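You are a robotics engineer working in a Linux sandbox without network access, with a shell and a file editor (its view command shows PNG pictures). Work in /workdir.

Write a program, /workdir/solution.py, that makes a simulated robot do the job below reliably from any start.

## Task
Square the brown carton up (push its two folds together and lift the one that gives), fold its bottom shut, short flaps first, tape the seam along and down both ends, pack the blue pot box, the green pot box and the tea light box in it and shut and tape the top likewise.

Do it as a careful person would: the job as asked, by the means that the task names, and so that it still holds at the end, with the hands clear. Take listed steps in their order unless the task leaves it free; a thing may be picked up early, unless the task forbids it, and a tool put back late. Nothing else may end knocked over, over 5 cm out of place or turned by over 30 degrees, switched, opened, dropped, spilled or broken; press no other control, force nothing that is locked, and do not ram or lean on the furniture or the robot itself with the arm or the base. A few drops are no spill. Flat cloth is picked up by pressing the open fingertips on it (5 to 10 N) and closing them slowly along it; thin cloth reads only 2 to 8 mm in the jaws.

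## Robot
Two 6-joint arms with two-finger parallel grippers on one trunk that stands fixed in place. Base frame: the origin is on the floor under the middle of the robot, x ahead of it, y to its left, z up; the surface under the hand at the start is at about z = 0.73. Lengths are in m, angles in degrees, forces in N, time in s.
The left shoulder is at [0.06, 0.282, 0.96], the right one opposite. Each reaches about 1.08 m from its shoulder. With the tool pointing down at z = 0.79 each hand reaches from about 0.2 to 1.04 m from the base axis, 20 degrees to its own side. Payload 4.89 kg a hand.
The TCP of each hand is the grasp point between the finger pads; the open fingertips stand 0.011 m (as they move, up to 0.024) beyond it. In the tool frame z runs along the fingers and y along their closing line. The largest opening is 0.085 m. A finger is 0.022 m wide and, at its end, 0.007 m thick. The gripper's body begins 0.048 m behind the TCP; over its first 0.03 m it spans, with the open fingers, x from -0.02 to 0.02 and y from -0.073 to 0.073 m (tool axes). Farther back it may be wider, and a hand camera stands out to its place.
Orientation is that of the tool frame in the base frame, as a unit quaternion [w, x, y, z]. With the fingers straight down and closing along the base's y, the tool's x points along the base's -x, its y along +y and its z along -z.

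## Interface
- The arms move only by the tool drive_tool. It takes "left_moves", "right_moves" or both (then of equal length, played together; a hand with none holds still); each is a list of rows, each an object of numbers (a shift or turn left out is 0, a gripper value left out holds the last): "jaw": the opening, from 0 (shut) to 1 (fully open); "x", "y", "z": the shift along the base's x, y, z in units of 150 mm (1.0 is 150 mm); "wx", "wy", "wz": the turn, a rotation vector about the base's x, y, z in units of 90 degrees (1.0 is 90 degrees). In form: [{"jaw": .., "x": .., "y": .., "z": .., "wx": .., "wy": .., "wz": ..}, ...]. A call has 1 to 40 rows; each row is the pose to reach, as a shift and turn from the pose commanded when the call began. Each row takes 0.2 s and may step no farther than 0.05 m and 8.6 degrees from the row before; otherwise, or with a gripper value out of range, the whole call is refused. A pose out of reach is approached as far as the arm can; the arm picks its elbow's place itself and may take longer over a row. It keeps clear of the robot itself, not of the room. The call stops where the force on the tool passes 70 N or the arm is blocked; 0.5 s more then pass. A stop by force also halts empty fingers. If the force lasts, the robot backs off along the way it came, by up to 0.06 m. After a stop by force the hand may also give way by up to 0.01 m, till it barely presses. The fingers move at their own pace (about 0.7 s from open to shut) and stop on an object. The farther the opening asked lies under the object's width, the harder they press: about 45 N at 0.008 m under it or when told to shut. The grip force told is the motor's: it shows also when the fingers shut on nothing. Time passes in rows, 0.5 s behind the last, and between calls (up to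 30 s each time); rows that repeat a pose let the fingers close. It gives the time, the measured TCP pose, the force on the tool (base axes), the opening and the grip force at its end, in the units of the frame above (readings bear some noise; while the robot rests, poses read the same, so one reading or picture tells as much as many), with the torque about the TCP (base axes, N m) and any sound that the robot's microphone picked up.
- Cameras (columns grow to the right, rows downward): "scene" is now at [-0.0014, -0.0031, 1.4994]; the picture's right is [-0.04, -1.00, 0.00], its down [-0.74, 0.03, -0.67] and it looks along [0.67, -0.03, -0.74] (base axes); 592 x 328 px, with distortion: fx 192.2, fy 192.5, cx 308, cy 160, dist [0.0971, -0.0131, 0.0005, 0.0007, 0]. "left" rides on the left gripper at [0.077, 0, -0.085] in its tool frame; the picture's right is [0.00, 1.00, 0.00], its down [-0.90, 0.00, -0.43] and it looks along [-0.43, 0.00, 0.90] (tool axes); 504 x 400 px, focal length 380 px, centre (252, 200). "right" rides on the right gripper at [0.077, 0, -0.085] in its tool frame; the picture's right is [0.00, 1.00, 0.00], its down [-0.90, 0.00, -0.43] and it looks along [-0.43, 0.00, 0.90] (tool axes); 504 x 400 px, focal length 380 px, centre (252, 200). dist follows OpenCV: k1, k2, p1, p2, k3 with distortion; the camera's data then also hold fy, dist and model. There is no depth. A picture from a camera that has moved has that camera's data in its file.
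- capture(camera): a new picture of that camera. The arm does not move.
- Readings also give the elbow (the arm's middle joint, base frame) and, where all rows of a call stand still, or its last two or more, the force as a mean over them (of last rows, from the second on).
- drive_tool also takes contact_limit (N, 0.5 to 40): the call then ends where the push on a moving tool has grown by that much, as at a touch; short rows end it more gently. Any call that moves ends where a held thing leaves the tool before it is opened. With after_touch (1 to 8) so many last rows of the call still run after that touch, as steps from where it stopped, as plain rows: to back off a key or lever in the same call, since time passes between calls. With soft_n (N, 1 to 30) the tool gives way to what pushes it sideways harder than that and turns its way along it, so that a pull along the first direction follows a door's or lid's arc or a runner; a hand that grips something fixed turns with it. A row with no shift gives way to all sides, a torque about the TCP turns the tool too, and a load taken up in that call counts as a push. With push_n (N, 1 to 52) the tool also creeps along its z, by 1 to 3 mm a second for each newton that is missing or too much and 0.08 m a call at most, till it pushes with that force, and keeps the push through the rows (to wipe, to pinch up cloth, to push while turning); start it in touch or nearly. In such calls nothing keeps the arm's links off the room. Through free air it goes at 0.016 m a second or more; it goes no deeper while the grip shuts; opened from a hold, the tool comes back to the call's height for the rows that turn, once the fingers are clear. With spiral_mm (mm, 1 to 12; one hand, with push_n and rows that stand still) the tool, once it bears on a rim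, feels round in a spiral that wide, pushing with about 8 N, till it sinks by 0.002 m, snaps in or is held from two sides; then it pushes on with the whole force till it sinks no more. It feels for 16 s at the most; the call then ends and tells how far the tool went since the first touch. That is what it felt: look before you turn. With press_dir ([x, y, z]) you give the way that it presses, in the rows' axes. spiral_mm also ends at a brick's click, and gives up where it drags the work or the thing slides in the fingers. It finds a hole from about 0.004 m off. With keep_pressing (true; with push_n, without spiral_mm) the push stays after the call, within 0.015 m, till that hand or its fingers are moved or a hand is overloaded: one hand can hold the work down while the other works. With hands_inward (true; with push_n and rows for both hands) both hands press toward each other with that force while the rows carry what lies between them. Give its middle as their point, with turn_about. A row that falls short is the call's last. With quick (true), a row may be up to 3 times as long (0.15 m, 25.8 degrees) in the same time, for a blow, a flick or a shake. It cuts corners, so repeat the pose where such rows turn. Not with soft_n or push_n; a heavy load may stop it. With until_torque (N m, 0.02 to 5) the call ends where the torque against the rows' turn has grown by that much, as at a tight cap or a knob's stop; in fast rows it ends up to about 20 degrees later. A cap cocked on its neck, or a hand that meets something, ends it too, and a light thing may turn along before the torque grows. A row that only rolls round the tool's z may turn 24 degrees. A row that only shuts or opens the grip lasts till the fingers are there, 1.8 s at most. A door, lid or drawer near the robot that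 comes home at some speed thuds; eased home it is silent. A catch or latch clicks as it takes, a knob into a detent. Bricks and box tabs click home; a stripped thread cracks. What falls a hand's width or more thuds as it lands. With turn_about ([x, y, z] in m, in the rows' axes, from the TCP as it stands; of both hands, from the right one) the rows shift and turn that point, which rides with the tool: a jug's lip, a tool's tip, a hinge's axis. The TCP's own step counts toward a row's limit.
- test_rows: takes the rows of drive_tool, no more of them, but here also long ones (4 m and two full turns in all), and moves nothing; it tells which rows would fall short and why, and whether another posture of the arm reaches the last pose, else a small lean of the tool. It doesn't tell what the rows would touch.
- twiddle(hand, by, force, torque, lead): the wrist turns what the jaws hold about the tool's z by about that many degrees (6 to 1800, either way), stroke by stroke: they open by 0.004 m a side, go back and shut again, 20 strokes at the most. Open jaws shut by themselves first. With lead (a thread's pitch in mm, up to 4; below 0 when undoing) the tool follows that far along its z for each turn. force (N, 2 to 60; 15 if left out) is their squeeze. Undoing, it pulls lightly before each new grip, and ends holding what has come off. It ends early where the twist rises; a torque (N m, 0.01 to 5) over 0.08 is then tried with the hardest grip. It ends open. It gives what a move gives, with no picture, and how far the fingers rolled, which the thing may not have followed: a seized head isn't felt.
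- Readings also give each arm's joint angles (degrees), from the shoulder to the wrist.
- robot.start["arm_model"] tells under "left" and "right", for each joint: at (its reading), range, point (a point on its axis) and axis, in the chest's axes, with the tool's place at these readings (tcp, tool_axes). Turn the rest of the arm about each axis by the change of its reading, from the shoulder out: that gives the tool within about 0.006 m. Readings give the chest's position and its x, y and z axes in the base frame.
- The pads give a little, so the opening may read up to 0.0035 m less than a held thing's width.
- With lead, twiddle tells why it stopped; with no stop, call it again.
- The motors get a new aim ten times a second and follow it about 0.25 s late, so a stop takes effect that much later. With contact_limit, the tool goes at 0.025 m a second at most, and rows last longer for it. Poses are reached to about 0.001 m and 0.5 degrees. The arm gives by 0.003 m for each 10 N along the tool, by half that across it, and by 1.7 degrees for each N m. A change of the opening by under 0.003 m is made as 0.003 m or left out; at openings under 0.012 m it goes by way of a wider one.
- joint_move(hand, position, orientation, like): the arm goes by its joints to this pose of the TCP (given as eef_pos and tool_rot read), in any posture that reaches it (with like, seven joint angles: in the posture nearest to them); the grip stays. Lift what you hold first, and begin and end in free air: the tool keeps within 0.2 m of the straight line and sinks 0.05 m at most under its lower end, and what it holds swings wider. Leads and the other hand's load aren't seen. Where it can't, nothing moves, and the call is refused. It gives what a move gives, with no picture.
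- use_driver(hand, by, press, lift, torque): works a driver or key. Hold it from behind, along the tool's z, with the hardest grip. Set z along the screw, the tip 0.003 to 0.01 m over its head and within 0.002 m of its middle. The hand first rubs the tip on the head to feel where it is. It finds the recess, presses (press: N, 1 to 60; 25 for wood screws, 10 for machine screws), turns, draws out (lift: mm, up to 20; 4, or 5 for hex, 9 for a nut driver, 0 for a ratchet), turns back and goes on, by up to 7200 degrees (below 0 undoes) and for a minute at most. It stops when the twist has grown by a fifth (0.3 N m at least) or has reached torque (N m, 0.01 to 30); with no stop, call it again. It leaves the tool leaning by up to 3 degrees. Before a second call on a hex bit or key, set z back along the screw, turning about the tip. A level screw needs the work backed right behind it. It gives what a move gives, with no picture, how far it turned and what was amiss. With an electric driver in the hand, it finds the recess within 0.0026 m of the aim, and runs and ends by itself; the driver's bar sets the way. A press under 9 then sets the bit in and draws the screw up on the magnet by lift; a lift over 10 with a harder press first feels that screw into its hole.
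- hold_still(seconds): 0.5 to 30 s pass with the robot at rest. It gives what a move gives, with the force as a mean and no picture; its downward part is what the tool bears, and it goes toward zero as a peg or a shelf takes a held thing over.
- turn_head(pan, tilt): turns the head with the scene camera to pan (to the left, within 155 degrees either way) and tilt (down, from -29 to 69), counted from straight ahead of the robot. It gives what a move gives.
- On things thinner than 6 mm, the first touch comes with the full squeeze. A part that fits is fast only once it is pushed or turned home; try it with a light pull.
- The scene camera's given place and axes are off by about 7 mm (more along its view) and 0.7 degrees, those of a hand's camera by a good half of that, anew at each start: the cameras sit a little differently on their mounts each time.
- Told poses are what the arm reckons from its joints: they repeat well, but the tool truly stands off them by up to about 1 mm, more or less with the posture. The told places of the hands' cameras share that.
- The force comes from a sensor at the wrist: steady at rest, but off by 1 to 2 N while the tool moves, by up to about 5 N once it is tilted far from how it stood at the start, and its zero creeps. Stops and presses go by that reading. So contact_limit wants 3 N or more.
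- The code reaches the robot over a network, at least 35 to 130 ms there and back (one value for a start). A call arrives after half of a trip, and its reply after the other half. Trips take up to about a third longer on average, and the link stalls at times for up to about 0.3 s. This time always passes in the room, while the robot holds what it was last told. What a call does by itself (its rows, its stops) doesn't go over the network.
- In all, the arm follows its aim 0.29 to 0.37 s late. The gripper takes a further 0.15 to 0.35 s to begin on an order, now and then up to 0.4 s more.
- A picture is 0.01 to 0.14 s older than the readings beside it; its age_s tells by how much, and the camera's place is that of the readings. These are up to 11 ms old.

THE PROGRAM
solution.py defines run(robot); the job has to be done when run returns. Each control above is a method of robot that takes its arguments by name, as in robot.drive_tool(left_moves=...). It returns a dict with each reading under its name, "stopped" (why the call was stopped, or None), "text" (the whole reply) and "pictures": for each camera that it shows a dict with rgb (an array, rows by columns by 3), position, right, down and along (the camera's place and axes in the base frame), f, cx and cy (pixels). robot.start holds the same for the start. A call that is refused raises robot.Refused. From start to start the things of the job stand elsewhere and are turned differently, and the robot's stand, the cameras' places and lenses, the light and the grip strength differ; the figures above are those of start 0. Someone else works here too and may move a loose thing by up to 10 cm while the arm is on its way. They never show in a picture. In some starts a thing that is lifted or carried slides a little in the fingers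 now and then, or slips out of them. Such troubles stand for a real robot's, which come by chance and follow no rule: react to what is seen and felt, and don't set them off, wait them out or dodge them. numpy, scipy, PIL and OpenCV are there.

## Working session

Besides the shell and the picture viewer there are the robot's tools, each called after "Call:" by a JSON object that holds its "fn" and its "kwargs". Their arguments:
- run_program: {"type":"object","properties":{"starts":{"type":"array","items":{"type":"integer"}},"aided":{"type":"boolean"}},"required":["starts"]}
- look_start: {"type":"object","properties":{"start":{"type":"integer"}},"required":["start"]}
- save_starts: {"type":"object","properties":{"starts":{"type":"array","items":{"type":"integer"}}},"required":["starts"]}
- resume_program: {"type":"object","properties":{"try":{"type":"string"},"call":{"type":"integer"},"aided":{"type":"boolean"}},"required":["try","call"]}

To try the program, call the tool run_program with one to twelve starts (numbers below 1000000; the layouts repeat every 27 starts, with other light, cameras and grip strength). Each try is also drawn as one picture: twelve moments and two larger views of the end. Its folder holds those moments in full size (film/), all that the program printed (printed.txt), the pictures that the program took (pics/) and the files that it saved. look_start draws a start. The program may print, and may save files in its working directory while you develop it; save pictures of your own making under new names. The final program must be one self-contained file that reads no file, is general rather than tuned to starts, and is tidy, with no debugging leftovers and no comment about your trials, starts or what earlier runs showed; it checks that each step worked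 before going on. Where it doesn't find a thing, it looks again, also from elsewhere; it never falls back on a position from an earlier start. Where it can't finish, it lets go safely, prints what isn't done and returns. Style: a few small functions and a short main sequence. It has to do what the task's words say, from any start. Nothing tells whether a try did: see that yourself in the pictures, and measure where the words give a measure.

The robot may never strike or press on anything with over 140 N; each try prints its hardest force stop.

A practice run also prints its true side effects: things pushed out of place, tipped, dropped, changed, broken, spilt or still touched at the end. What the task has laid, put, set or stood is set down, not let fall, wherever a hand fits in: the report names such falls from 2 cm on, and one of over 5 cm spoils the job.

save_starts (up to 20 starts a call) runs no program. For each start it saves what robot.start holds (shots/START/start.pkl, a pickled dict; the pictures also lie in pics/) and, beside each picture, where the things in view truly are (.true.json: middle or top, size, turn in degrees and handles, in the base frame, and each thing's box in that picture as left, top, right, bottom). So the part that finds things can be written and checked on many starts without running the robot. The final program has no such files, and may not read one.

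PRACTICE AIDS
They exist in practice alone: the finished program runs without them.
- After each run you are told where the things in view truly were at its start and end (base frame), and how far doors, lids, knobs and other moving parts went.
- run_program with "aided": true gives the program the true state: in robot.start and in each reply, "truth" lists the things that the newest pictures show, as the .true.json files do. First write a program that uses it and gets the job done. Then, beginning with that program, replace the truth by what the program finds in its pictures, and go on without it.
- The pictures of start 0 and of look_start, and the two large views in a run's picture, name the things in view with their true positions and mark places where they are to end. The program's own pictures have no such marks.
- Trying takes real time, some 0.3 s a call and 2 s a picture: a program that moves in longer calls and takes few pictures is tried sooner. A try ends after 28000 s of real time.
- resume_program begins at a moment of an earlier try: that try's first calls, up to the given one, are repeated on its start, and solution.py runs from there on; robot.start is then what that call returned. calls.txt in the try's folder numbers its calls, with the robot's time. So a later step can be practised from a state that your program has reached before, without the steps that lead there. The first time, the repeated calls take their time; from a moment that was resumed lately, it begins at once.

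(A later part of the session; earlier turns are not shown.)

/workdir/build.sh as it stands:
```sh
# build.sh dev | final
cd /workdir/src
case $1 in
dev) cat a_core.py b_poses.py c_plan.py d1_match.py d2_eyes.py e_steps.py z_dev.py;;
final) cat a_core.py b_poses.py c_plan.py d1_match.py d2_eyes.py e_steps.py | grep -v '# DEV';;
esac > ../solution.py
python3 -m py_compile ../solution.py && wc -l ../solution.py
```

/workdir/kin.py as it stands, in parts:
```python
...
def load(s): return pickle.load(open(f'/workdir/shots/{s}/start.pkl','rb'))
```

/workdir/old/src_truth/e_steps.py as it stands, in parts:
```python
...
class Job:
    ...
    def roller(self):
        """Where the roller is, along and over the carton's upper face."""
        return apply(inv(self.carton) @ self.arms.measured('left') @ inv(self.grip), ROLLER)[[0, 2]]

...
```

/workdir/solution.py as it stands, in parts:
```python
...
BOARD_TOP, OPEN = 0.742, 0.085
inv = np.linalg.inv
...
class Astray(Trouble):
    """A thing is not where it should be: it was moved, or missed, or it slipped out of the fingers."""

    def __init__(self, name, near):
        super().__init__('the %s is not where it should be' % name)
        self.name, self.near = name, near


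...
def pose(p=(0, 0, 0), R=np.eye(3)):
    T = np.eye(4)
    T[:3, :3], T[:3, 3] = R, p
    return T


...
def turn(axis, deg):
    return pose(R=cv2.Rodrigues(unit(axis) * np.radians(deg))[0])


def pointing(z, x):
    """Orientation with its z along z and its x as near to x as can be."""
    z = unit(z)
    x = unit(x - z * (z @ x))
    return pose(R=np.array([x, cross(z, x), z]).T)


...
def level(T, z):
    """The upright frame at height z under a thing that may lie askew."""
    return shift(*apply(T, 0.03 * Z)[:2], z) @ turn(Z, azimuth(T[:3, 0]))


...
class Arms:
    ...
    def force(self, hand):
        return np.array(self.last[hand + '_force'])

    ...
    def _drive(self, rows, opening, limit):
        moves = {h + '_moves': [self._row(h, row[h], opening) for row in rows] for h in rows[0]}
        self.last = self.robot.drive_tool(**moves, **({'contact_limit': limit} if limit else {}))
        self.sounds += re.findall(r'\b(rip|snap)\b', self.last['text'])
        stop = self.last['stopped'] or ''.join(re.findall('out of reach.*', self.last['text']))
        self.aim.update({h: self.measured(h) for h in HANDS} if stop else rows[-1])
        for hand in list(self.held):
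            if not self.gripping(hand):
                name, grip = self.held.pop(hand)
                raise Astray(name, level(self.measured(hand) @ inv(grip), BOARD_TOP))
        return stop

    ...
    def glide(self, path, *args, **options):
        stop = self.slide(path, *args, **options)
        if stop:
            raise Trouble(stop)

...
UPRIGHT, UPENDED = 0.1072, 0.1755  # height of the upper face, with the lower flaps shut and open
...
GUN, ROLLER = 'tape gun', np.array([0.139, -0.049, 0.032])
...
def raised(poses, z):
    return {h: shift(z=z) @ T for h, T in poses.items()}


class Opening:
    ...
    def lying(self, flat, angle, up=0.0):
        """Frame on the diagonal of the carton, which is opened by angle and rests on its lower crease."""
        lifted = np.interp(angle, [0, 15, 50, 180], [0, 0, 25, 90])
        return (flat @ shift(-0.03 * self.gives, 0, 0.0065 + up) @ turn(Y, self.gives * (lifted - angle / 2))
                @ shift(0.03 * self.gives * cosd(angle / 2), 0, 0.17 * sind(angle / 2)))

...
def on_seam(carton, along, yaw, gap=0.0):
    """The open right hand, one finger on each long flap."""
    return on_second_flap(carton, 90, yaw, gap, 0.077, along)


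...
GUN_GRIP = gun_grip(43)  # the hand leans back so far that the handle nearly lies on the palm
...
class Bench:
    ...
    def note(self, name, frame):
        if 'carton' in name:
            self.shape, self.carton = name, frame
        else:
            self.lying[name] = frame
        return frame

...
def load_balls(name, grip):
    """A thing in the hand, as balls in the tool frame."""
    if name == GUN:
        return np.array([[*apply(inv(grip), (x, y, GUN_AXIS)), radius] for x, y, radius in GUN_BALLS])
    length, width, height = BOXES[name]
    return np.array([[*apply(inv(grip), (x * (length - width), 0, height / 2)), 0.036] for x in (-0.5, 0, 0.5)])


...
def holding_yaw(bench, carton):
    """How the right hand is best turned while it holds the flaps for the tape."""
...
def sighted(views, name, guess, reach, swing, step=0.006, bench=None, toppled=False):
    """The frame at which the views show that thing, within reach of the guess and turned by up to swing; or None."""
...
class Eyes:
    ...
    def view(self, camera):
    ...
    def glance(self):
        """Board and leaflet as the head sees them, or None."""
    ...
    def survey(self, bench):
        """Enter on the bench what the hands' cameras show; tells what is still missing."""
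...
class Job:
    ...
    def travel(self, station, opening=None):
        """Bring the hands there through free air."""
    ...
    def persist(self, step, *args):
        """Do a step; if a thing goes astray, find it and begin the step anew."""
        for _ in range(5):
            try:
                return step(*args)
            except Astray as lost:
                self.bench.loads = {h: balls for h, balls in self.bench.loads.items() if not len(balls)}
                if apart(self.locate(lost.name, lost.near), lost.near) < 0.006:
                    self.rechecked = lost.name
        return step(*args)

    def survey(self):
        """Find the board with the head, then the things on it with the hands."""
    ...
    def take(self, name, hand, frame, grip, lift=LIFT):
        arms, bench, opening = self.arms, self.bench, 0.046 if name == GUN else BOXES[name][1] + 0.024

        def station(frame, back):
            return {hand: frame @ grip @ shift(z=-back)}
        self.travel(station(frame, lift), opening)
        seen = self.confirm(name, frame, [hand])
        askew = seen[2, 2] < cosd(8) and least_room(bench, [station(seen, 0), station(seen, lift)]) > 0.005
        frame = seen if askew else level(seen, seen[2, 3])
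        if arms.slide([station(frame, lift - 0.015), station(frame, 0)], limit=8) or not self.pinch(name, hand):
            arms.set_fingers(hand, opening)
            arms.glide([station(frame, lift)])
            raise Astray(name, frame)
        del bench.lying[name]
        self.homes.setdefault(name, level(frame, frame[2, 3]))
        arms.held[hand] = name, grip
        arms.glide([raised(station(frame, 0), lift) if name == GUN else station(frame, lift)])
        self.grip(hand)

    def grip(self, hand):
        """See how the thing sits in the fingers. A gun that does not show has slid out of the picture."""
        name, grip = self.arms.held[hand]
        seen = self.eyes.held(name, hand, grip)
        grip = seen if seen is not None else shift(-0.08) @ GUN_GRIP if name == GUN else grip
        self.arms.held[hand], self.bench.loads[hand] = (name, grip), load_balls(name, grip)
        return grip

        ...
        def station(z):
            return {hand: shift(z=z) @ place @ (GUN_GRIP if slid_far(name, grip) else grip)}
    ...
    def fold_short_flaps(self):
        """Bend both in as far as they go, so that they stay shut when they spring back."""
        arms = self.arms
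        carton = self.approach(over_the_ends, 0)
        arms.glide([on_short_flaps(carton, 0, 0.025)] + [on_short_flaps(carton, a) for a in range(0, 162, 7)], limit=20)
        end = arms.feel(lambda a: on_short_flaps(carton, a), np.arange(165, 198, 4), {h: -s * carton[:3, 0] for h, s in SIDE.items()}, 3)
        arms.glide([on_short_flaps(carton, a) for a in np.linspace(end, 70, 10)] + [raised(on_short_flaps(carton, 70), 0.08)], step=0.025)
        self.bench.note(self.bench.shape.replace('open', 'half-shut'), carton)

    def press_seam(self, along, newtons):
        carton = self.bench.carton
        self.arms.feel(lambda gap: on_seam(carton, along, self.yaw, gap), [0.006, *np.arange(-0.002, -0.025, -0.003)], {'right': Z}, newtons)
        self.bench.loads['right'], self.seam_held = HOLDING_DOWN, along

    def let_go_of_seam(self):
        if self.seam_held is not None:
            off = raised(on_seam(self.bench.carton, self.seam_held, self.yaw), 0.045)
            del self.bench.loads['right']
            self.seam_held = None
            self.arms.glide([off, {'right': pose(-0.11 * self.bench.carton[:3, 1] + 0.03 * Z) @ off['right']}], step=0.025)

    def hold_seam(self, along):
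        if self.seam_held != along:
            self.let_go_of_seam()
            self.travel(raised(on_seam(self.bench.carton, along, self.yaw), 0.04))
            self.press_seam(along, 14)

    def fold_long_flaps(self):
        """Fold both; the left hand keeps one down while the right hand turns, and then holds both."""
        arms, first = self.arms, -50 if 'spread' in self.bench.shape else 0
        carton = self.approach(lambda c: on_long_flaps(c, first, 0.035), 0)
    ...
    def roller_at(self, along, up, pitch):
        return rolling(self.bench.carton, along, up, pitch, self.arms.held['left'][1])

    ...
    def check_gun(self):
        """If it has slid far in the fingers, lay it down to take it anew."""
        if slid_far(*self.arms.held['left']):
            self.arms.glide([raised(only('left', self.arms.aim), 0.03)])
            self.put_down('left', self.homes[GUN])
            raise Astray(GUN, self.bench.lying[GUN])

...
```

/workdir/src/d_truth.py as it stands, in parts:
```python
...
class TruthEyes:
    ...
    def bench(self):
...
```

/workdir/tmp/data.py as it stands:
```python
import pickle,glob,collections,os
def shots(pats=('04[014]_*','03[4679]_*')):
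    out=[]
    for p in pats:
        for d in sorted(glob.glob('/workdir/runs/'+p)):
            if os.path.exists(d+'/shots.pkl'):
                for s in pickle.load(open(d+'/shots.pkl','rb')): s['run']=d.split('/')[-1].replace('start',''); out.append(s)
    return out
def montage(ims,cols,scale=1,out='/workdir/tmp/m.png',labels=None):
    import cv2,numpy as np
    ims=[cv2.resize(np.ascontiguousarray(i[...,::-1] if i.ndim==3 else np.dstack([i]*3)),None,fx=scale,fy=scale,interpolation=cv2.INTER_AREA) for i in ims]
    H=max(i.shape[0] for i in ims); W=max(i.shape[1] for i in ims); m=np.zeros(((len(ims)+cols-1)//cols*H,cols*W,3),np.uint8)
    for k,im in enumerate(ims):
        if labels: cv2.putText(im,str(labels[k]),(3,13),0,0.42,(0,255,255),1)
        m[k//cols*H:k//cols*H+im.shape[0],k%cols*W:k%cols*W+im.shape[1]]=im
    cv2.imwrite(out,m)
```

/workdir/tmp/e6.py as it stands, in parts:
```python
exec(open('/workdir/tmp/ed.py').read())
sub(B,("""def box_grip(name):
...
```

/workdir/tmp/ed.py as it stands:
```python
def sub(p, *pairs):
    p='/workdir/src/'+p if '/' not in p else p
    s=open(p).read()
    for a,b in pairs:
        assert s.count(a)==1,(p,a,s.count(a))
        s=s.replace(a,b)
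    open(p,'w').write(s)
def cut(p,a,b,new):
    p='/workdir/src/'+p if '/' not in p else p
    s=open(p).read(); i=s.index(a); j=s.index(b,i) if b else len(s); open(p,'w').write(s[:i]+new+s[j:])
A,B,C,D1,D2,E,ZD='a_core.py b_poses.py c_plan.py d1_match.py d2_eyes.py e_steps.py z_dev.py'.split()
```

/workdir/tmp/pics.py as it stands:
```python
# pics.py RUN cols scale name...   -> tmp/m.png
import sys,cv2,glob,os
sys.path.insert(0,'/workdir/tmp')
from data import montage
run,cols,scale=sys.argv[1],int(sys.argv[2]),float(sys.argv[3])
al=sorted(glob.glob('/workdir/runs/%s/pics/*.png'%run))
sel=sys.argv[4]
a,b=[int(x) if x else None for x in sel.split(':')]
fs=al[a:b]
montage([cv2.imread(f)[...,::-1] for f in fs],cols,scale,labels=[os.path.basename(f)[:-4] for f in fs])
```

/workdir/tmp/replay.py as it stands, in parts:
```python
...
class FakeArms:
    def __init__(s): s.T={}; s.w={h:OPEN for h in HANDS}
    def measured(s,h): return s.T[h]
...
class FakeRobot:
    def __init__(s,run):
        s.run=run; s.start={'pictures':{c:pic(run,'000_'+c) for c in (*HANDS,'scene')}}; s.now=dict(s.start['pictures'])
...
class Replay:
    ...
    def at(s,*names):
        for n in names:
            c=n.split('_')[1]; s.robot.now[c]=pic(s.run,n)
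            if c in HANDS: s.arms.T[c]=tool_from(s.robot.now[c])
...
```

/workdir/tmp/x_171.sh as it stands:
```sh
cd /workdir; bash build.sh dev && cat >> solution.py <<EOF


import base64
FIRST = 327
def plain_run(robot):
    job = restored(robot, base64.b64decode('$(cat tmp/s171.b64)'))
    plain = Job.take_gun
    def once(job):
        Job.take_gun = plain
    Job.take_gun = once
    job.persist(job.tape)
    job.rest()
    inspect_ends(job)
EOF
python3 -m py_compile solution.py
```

```bash
cd /workdir; cp old/solution_061.py solution.py
cat > tmp/t24.py <<'EOF'
import pickle,glob,numpy as np
for f in sorted(glob.glob('/workdir/runs/0[45]*/shots.pkl')):
    try: S=pickle.load(open(f,'rb'))
    except Exception as e: continue
    out=[]
    for s in S:
        if 'start_tape' in s['tag'] or s['tag'].endswith('take_gun>take>grip>held'):
            out.append('%d:%s%.1f'%(s['n'],'S' if 'start_tape' in s['tag'] else 't',s['reading']['right_force'][2]))
    if out: print(f.split('/')[-2],' '.join(out))
EOF
python3 tmp/t24.py; for r in runs/061_*; do echo $r $(wc -l < $r/calls.txt) $(ls $r/pics/*.png | wc -l) $(tail -1 $r/calls.txt); done
```

```text
045_start81 168:S17.9 390:S18.0
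045_start82 156:S15.4 373:S14.4
045_start83 81:S17.3 307:S15.1
045_start86 74:S14.1 284:S18.7
045_start89 76:S17.4 289:S15.3
045_start91 120:S20.5 330:S12.9
045_start92 117:S17.6 327:S15.4
045_start98 97:S15.5 317:S16.0
047_start110 82:S17.8 295:S18.3
047_start111 125:S16.9 346:S14.1
047_start112 100:S18.3 324:S6.4
047_start114 104:S19.4 324:S18.8
047_start115 80:S20.2
047_start120 122:S15.1 332:S18.2
047_start121 84:S21.7 295:S20.5
047_start122 86:S14.5 297:S13.7
047_start123 90:S6.0 308:S16.9
047_start124 103:S17.2 321:S16.4
047_start125 110:S17.4 325:S17.6
048_start115 80:S19.0 323:S6.5
048_start117 123:S18.6 334:S17.3
048_start126 80:S16.0 293:S15.0
048_start128 106:S19.2 320:S16.2
048_start129 119:S15.9 325:S15.7
048_start130 103:S16.6 320:S15.2
048_start131 101:S20.1 314:S22.0
048_start132 82:S15.8 299:S15.1
048_start134 102:S23.9 313:S19.4
053_start135 162:S17.5 374:S15.9
053_start136 153:S15.5
053_start137 85:S19.2 299:S17.5
053_start138 80:S16.1 289:S16.0
053_start139 100:S15.4 313:S15.1
053_start140 89:S7.1 335:S18.1
053_start141 102:S16.9
053_start142 82:S8.3
053_start143 79:S20.3 305:S18.1
053_start144 123:S14.4 333:S13.5
053_start145 122:S15.4 336:S15.0
053_start146 143:S18.7 357:S16.9
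055_start141 14:t0.5 33:t0.1 55:t0.3 74:t0.5
055_start28 14:t0.3
055_start29 13:t-0.3 32:t-0.1 55:t-0.4 74:t-0.4
055_start4 14:t0.8 33:t0.8 51:t0.6 70:t0.2
056_start136 139:t16.6 142:S16.3
056_start142 79:t20.7 82:S20.8 296:t20.0 299:S19.9
056_start147 145:t13.6 148:S14.0
056_start148 82:t18.0 85:S17.8
056_start149 79:t18.1 82:S18.5
056_start150 79:t18.4 82:S18.4
056_start151 100:t17.6 103:S17.3
056_start152 108:t22.1 111:S22.0
057_start153 77:t16.3 80:S16.9
057_start154 123:t17.4 126:S17.7
057_start155 102:t21.8 105:S21.5
057_start156 120:t19.4 123:S19.3
057_start157 101:t18.8 110:t7.0 113:S6.5 354:t17.7 357:S17.7
057_start158 97:t18.4 100:S18.7
057_start159 89:t17.1 92:S16.8 364:t15.0 367:S15.5
057_start160 87:t18.2 90:S18.2
runs/061_start173 409 66 409 971.1 s drive_tool
runs/061_start174 407 64 407 924.4 s drive_tool
runs/061_start175 365 58 365 827.0 s drive_tool
runs/061_start176 362 58 362 842.8 s drive_tool
runs/061_start177 359 56 359 827.4 s drive_tool
runs/061_start178 390 63 390 898.9 s drive_tool
runs/061_start179 385 60 385 893.2 s drive_tool
runs/061_start180 393 67 393 909.5 s drive_tool
runs/061_start181 402 64 402 926.4 s drive_tool
runs/061_start182 137 29 137 357.5 s drive_tool
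runs/061_start183 392 64 392 880.1 s drive_tool
runs/061_start184 380 60 380 876.5 s drive_tool
```

```bash
cd /workdir; export OMP_NUM_THREADS=1 OPENBLAS_NUM_THREADS=1; cat > tmp/e62.py <<'EOF'
exec(open('/workdir/tmp/ed.py').read())
sub(A,("""    def __init__(self, name, near):
        super().__init__('the %s is not where it should be' % name)
""","""    def __init__(self, name, near, how='is not where it should be'):
        super().__init__('the %s %s' % (name, how))
"""),
("raise Astray(name, level(self.measured(hand) @ inv(grip), BOARD_TOP))","raise Astray(name, level(self.measured(hand) @ inv(grip), BOARD_TOP), 'slipped out of the fingers')"))
sub(E,("""            except Astray as lost:
""","""            except Astray as lost:
                print('Looking again: %s.' % lost)
"""),
("""            arms.glide([station(frame, lift)])
            raise Astray(name, frame)
""","""            arms.glide([station(frame, lift)])
            raise Astray(name, frame, 'was missed')
"""),
("raise Astray(GUN, self.bench.lying[GUN])","raise Astray(GUN, self.bench.lying[GUN], 'slid in the fingers')"),
("""    def hold_seam(self, along):
        if self.seam_held != along:
            self.let_go_of_seam()
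            self.travel(raised(on_seam(self.bench.carton, along, self.yaw), 0.04))
            self.press_seam(along, 14)
""","""    def hold_seam(self, along):
        \"\"\"Hold the flaps down there, so firmly that the carton does not slide before the roller.\"\"\"
        if self.seam_held != along:
            self.let_go_of_seam()
            self.travel(raised(on_seam(self.bench.carton, along, self.yaw), 0.04))
            self.press_seam(along, 14)
        elif self.arms.force('right')[2] < 11:
            self.press_seam(along, 11)
"""),
("""        arms = self.arms
        for _ in range(3):
            self.travel(self.roller_at(-0.15, -0.03, 70))
            self.grip('left')
            self.check_gun()
""","""        arms = self.arms
        for _ in range(3):
            self.travel(self.roller_at(-0.15, -0.03, 70))
            self.grip('left')
            self.check_gun()
            self.hold_seam(self.seam_held)
"""))
EOF
python3 tmp/e62.py; diff -r old/src_061 src
cat > tmp/t25.py <<'EOF'
exec(open('/workdir/tmp/replay.py').read())
import pickle,base64
R=Replay('061_start182'); R.at('001_scene'); b=R.eyes.glance()
R.at('005_left','006_right'); print(R.eyes.survey(b))
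R.arms.T['right']=pose((0.45,-0.45,1.05))@pointing(-Z,-X)
R.at('087_left')
c=sighted([R.eyes.view('left')],'shut carton',pose((0.598,0.09,BOARD_TOP+UPENDED))@turn(Z,43),0.03,15); print(c[:3,3])
home=b.lying.pop(GUN); b.note('shut carton',c); b.loads={'right':np.zeros((0,4)),'left':load_balls(GUN,GUN_GRIP)}
state=dict(bench=vars(b),opening=None,yaw=holding_yaw(b,c)[0],homes={GUN:level(home,BOARD_TOP)},seam_held=0.05); print(state['yaw'])
open('/workdir/tmp/s182.b64','wb').write(base64.b64encode(pickle.dumps((state,R.eyes.mounts,{'left':(GUN,GUN_GRIP)}))))
EOF
python3 tmp/t25.py; sed 's/s171/s182/; s/FIRST = 327/FIRST = 105/' tmp/x_171.sh > tmp/x_182.sh; bash tmp/x_182.sh
```

```text
diff -r old/src_061/a_core.py src/a_core.py
25,26c25,26
<     def __init__(self, name, near):
<         super().__init__('the %s is not where it should be' % name)
---
>     def __init__(self, name, near, how='is not where it should be'):
>         super().__init__('the %s %s' % (name, how))
194c194
<                 raise Astray(name, level(self.measured(hand) @ inv(grip), BOARD_TOP))
---
>                 raise Astray(name, level(self.measured(hand) @ inv(grip), BOARD_TOP), 'slipped out of the fingers')
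diff -r old/src_061/e_steps.py src/e_steps.py
68a69
>                 print('Looking again: %s.' % lost)
114c115
<             raise Astray(name, frame)
---
>             raise Astray(name, frame, 'was missed')
254a256
>         """Hold the flaps down there, so firmly that the carton does not slide before the roller."""
258a261,262
>         elif self.arms.force('right')[2] < 11:
>             self.press_seam(along, 11)
304c308
<             raise Astray(GUN, self.bench.lying[GUN])
---
>             raise Astray(GUN, self.bench.lying[GUN], 'slid in the fingers')
312a317
>             self.hold_seam(self.seam_held)
[]
[0.598 0.09  0.917]
25
1785 ../solution.py
```

Call:
{"fn": "resume_program", "kwargs": {"try": "061_start182", "call": 105, "aided": true}}

```text
start 182: the program ran to its end; ended at 444 s after 82 calls; force stops 0; side effects: none; picture: runs/064_start182/film.png
truly, at the start (base frame, m): blue pot box middle [0.58, -0.181, 0.763], turned -159.0 degrees; brown carton inside top [0.658, 0.142, 0.815], turned -134.0 degrees; green pot box middle [0.305, -0.129, 0.763], turned 59.0 degrees; tea light box middle [0.359, -0.011, 0.76], turned 13.0 degrees; brown carton left bottom flap middle [0.652, 0.19, 0.75], turned to 0.0 degrees (shut 90.0, open 0.0); brown carton front bottom flap middle [0.629, 0.171, 0.744], turned to 0.0 degrees (shut 90.0, open 0.0); brown carton back bottom flap middle [0.531, 0.071, 0.753], turned to 0.0 degrees (shut 90.0, open 0.0); brown carton left wall middle [0.711, 0.132, 0.75], turned to 2.0 degrees (shut 90.0, open 0.0); brown carton right bottom flap middle [0.512, 0.047, 0.746], turned to -0.0 degrees (shut 90.0, open 0.0); packing board middle [0.649, 0.054, 0.736], turned -134.0 degrees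; brown carton back wall middle [0.593, 0.011, 0.753], turned to 178.0 degrees (shut 90.0, open 0.0); brown carton right top flap middle [0.63, -0.068, 0.746], turned to -0.0 degrees (shut 90.0, open 0.0); brown carton back top flap middle [0.654, -0.05, 0.753], turned to 0.0 degrees (shut 90.0, open 0.0); brown carton right wall middle [0.571, -0.011, 0.746], turned to 2.0 degrees (shut 90.0, open 0.0); brown carton left top flap middle [0.77, 0.075, 0.75], turned to 0.0 degrees (shut 90.0, open 0.0); brown carton front top flap middle [0.752, 0.051, 0.744], turned to 0.0 degrees (shut 90.0, open 0.0)
truly, at the end (base frame, m): brown carton middle [0.556, 0.14, 0.863], turned -136.0 degrees; blue pot box middle [0.58, -0.181, 0.763], turned -159.0 degrees; brown carton inside top [0.606, 0.089, 0.908], turned -136.0 degrees; green pot box middle [0.305, -0.129, 0.763], turned 59.0 degrees; tea light box middle [0.359, -0.011, 0.76], turned 13.0 degrees; brown carton front bottom flap middle [0.581, 0.115, 0.914], turned to 90.7 degrees (shut 90.0, open 0.0); brown carton left bottom flap middle [0.65, 0.135, 0.903], turned to 102.0 degrees (shut 90.0, open 0.0); brown carton left wall middle [0.676, 0.158, 0.863], turned to 87.2 degrees (shut 90.0, open 0.0); brown carton front top flap middle [0.556, 0.14, 0.777], turned to 0.1 degrees (shut 90.0, open 0.0); brown carton right bottom flap middle [0.557, 0.039, 0.904], turned to 99.7 degrees (shut 90.0, open 0.0); brown carton back bottom flap middle [0.626, 0.058, 0.914], turned to 90.6 degrees (shut 90.0, open 0.0)
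truly, parts that move: brown carton left bottom flap turns from 90 (shut) to 0 (open) degrees: 0 at the start, 0 to 102 on the way, 102 at the end; brown carton front bottom flap turns from 90 (shut) to 0 (open) degrees: 0 at the start, 0 to 90.7 on the way, 90.7 at the end; brown carton back bottom flap turns from 90 (shut) to 0 (open) degrees: 0 at the start, 0 to 90.6 on the way, 90.6 at the end; brown carton left wall turns from 90 (shut) to 0 (open) degrees: 2 at the start, 2 to 87.2 on the way, 87.2 at the end; brown carton right bottom flap turns from 90 (shut) to 0 (open) degrees: -0 at the start, -0 to 99.7 on the way, 99.7 at the end; brown carton back wall turns from 90 (shut) to 0 (open) degrees: 178 at the start, 92.8 to 178 on the way, 92.8 at the end; brown carton right top flap turns from 90 (shut) to 0 (open) degrees: -0 at the start, -0 to 0.1 on the way, 0.1 at the end; brown carton back top flap turns from 90 (shut) to 0 (open) degrees: 0 at the start, 0 to 1.8 on the way, 1.8 at the end
```

```bash
cd /workdir; export OMP_NUM_THREADS=1 OPENBLAS_NUM_THREADS=1; bash build.sh final; cat runs/064_start182/printed.txt; cut -c1-170 runs/064_start182/log.txt | head -30; python3 tmp/pics.py 064_start182 4 0.7 -6:
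```

```text
1555 ../solution.py

106 t294 tape>hold_seam>press_seam>feel x3 R p[0.632 0.123 0.939] F[0.5 1.5 3.4] w0.0851 g1  
107 t295 tape>hold_seam>press_seam>feel x3 R p[0.632 0.123 0.932] F[2.  1.9 7.1] w0.0856 g1  
108 t296 tape>hold_seam>press_seam>feel x3 R p[0.632 0.123 0.93 ] F[ 0.  -0.4  7.8] w0.0856 g1  
109 t298 tape>hold_seam>press_seam>feel x3 R p[0.632 0.123 0.929] F[ 0.1 -0.1 14. ] w0.0856 g1  
110 t299 tape>hold_seam>press_seam>feel x3 R p[0.632 0.123 0.929] F[ 1.   1.9 18.9] w0.0856 g1  
111 t300 tape>start_tape>travel x1 L p[ 0.417 -0.08   1.068] F[-2.  -0.7 -3.9] w0.0221 g27  
112 tape>start_tape>grip>held left  bbf=90.6 fbf=90.7 lbf=102.0 lw=87.2 rtf=0.1
   => held tape gun sup 0.54 [-2.737  2.432  3.861] [ 1.724  0.    -0.667]
113 t305 tape>start_tape>feel x4 L p[ 0.425 -0.068  1.056] F[-1.4 -1.1 -3.7] w0.0221 g27  
114 t306 tape>start_tape>feel x3 L p[ 0.435 -0.06   1.056] F[-2.2 -1.1 -3.9] w0.0221 g27  
115 t308 tape>start_tape>feel x3 L p[ 0.437 -0.058  1.057] F[-1.9 -1.  -3.9] w0.0221 g27  
116 t309 tape>start_tape>feel x3 L p[ 0.439 -0.056  1.057] F[-3.6 -2.1 -4. ] w0.0221 g27  
117 t310 tape>start_tape>feel x3 L p[ 0.441 -0.054  1.056] F[-4.6 -4.2 -4. ] w0.0221 g27  heard: rip
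118 t312 tape>start_tape>feel x3 L p[ 0.443 -0.053  1.056] F[-5.7 -5.1 -3.9] w0.0221 g27  
119 t313 tape>start_tape>feel x3 L p[ 0.444 -0.051  1.056] F[-7.  -6.3 -3.2] w0.0221 g27  
120 t316 tape>start_tape>roll x10 L p[ 0.444 -0.052  1.121] F[-2.3 -0.4 -4.1] w0.0221 g27  heard: rip
121 t317 tape>start_tape>feel x3 L p[ 0.45  -0.046  1.121] F[-2.2 -1.5 -3.5] w0.0221 g27  
122 t318 tape>start_tape>feel x3 L p[ 0.451 -0.046  1.118] F[-1.7 -0.9 -3.7] w0.0221 g27  
123 t320 tape>start_tape>feel x3 L p[ 0.45  -0.046  1.116] F[-1.9 -1.  -3.8] w0.0221 g27  
124 t321 tape>start_tape>feel x3 L p[ 0.45  -0.046  1.114] F[-1.8 -0.4 -3.4] w0.0221 g27  
125 t322 tape>start_tape>feel x3 L p[ 0.45  -0.046  1.113] F[-1.5 -0.7 -3.5] w0.0221 g26  
126 t324 tape>start_tape>feel x3 L p[ 0.45  -0.046  1.111] F[-2.1 -0.9 -2.8] w0.0221 g27  
127 t325 tape>start_tape>feel x3 L p[ 0.449 -0.046  1.11 ] F[-1.8 -1.3  1.1] w0.0221 g27  heard: rip
128 t326 tape>start_tape>feel x3 L p[ 0.449 -0.046  1.109] F[-2.  -2.1  3.6] w0.0221 g27  
129 t328 tape>start_tape>roll_on_top>roll x5 L p[ 0.472 -0.024  1.109] F[-2.2 -1.8  2.9] w0.0221 g27  heard: rip
130 t330 tape>start_tape>roll_on_top>roll x5 L p[ 0.494 -0.003  1.109] F[-2.6 -1.9  3.4] w0.0221 g27  heard: rip
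131 t332 tape>let_go_of_seam x8 R p[0.708 0.042 1.006] F[ 0.8  0.4 -0.4] w0.0851 g0  
132 t334 tape>roll_on_top>roll x7 L p[0.524 0.024 1.114] F[-3.  -1.8  5.5] w0.0221 g27  heard: rip
133 t336 tape>roll_on_top>roll x9 L p[0.568 0.066 1.127] F[-2.  -0.9  6.4] w0.0221 g26  heard: rip
134 t339 tape>roll_on_top>roll x10 L p[0.614 0.11  1.137] F[-3.4 -2.4 10.6] w0.0221 g27  heard: rip
```

View /workdir/tmp/m.png

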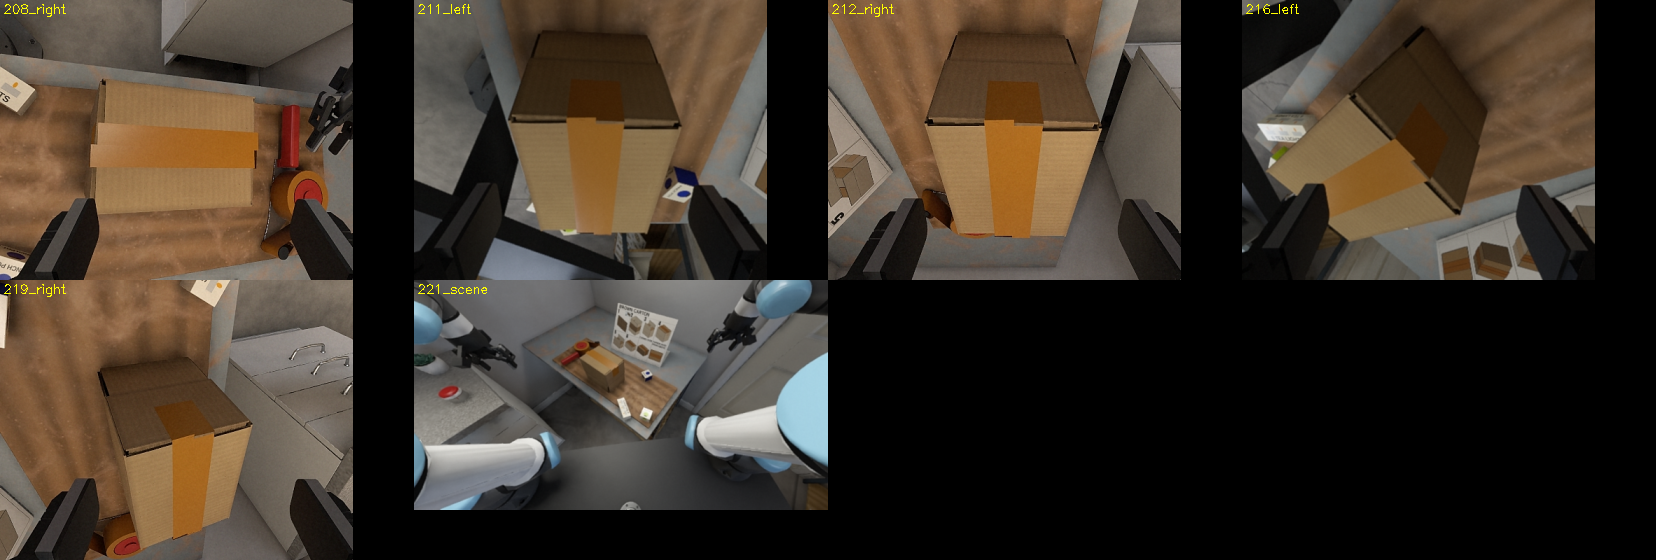

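```bash
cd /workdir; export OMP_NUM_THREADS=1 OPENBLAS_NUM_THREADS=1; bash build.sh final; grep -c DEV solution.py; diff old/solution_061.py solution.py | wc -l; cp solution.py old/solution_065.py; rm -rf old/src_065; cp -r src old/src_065
```

```text
1555 ../solution.py
0
27
```

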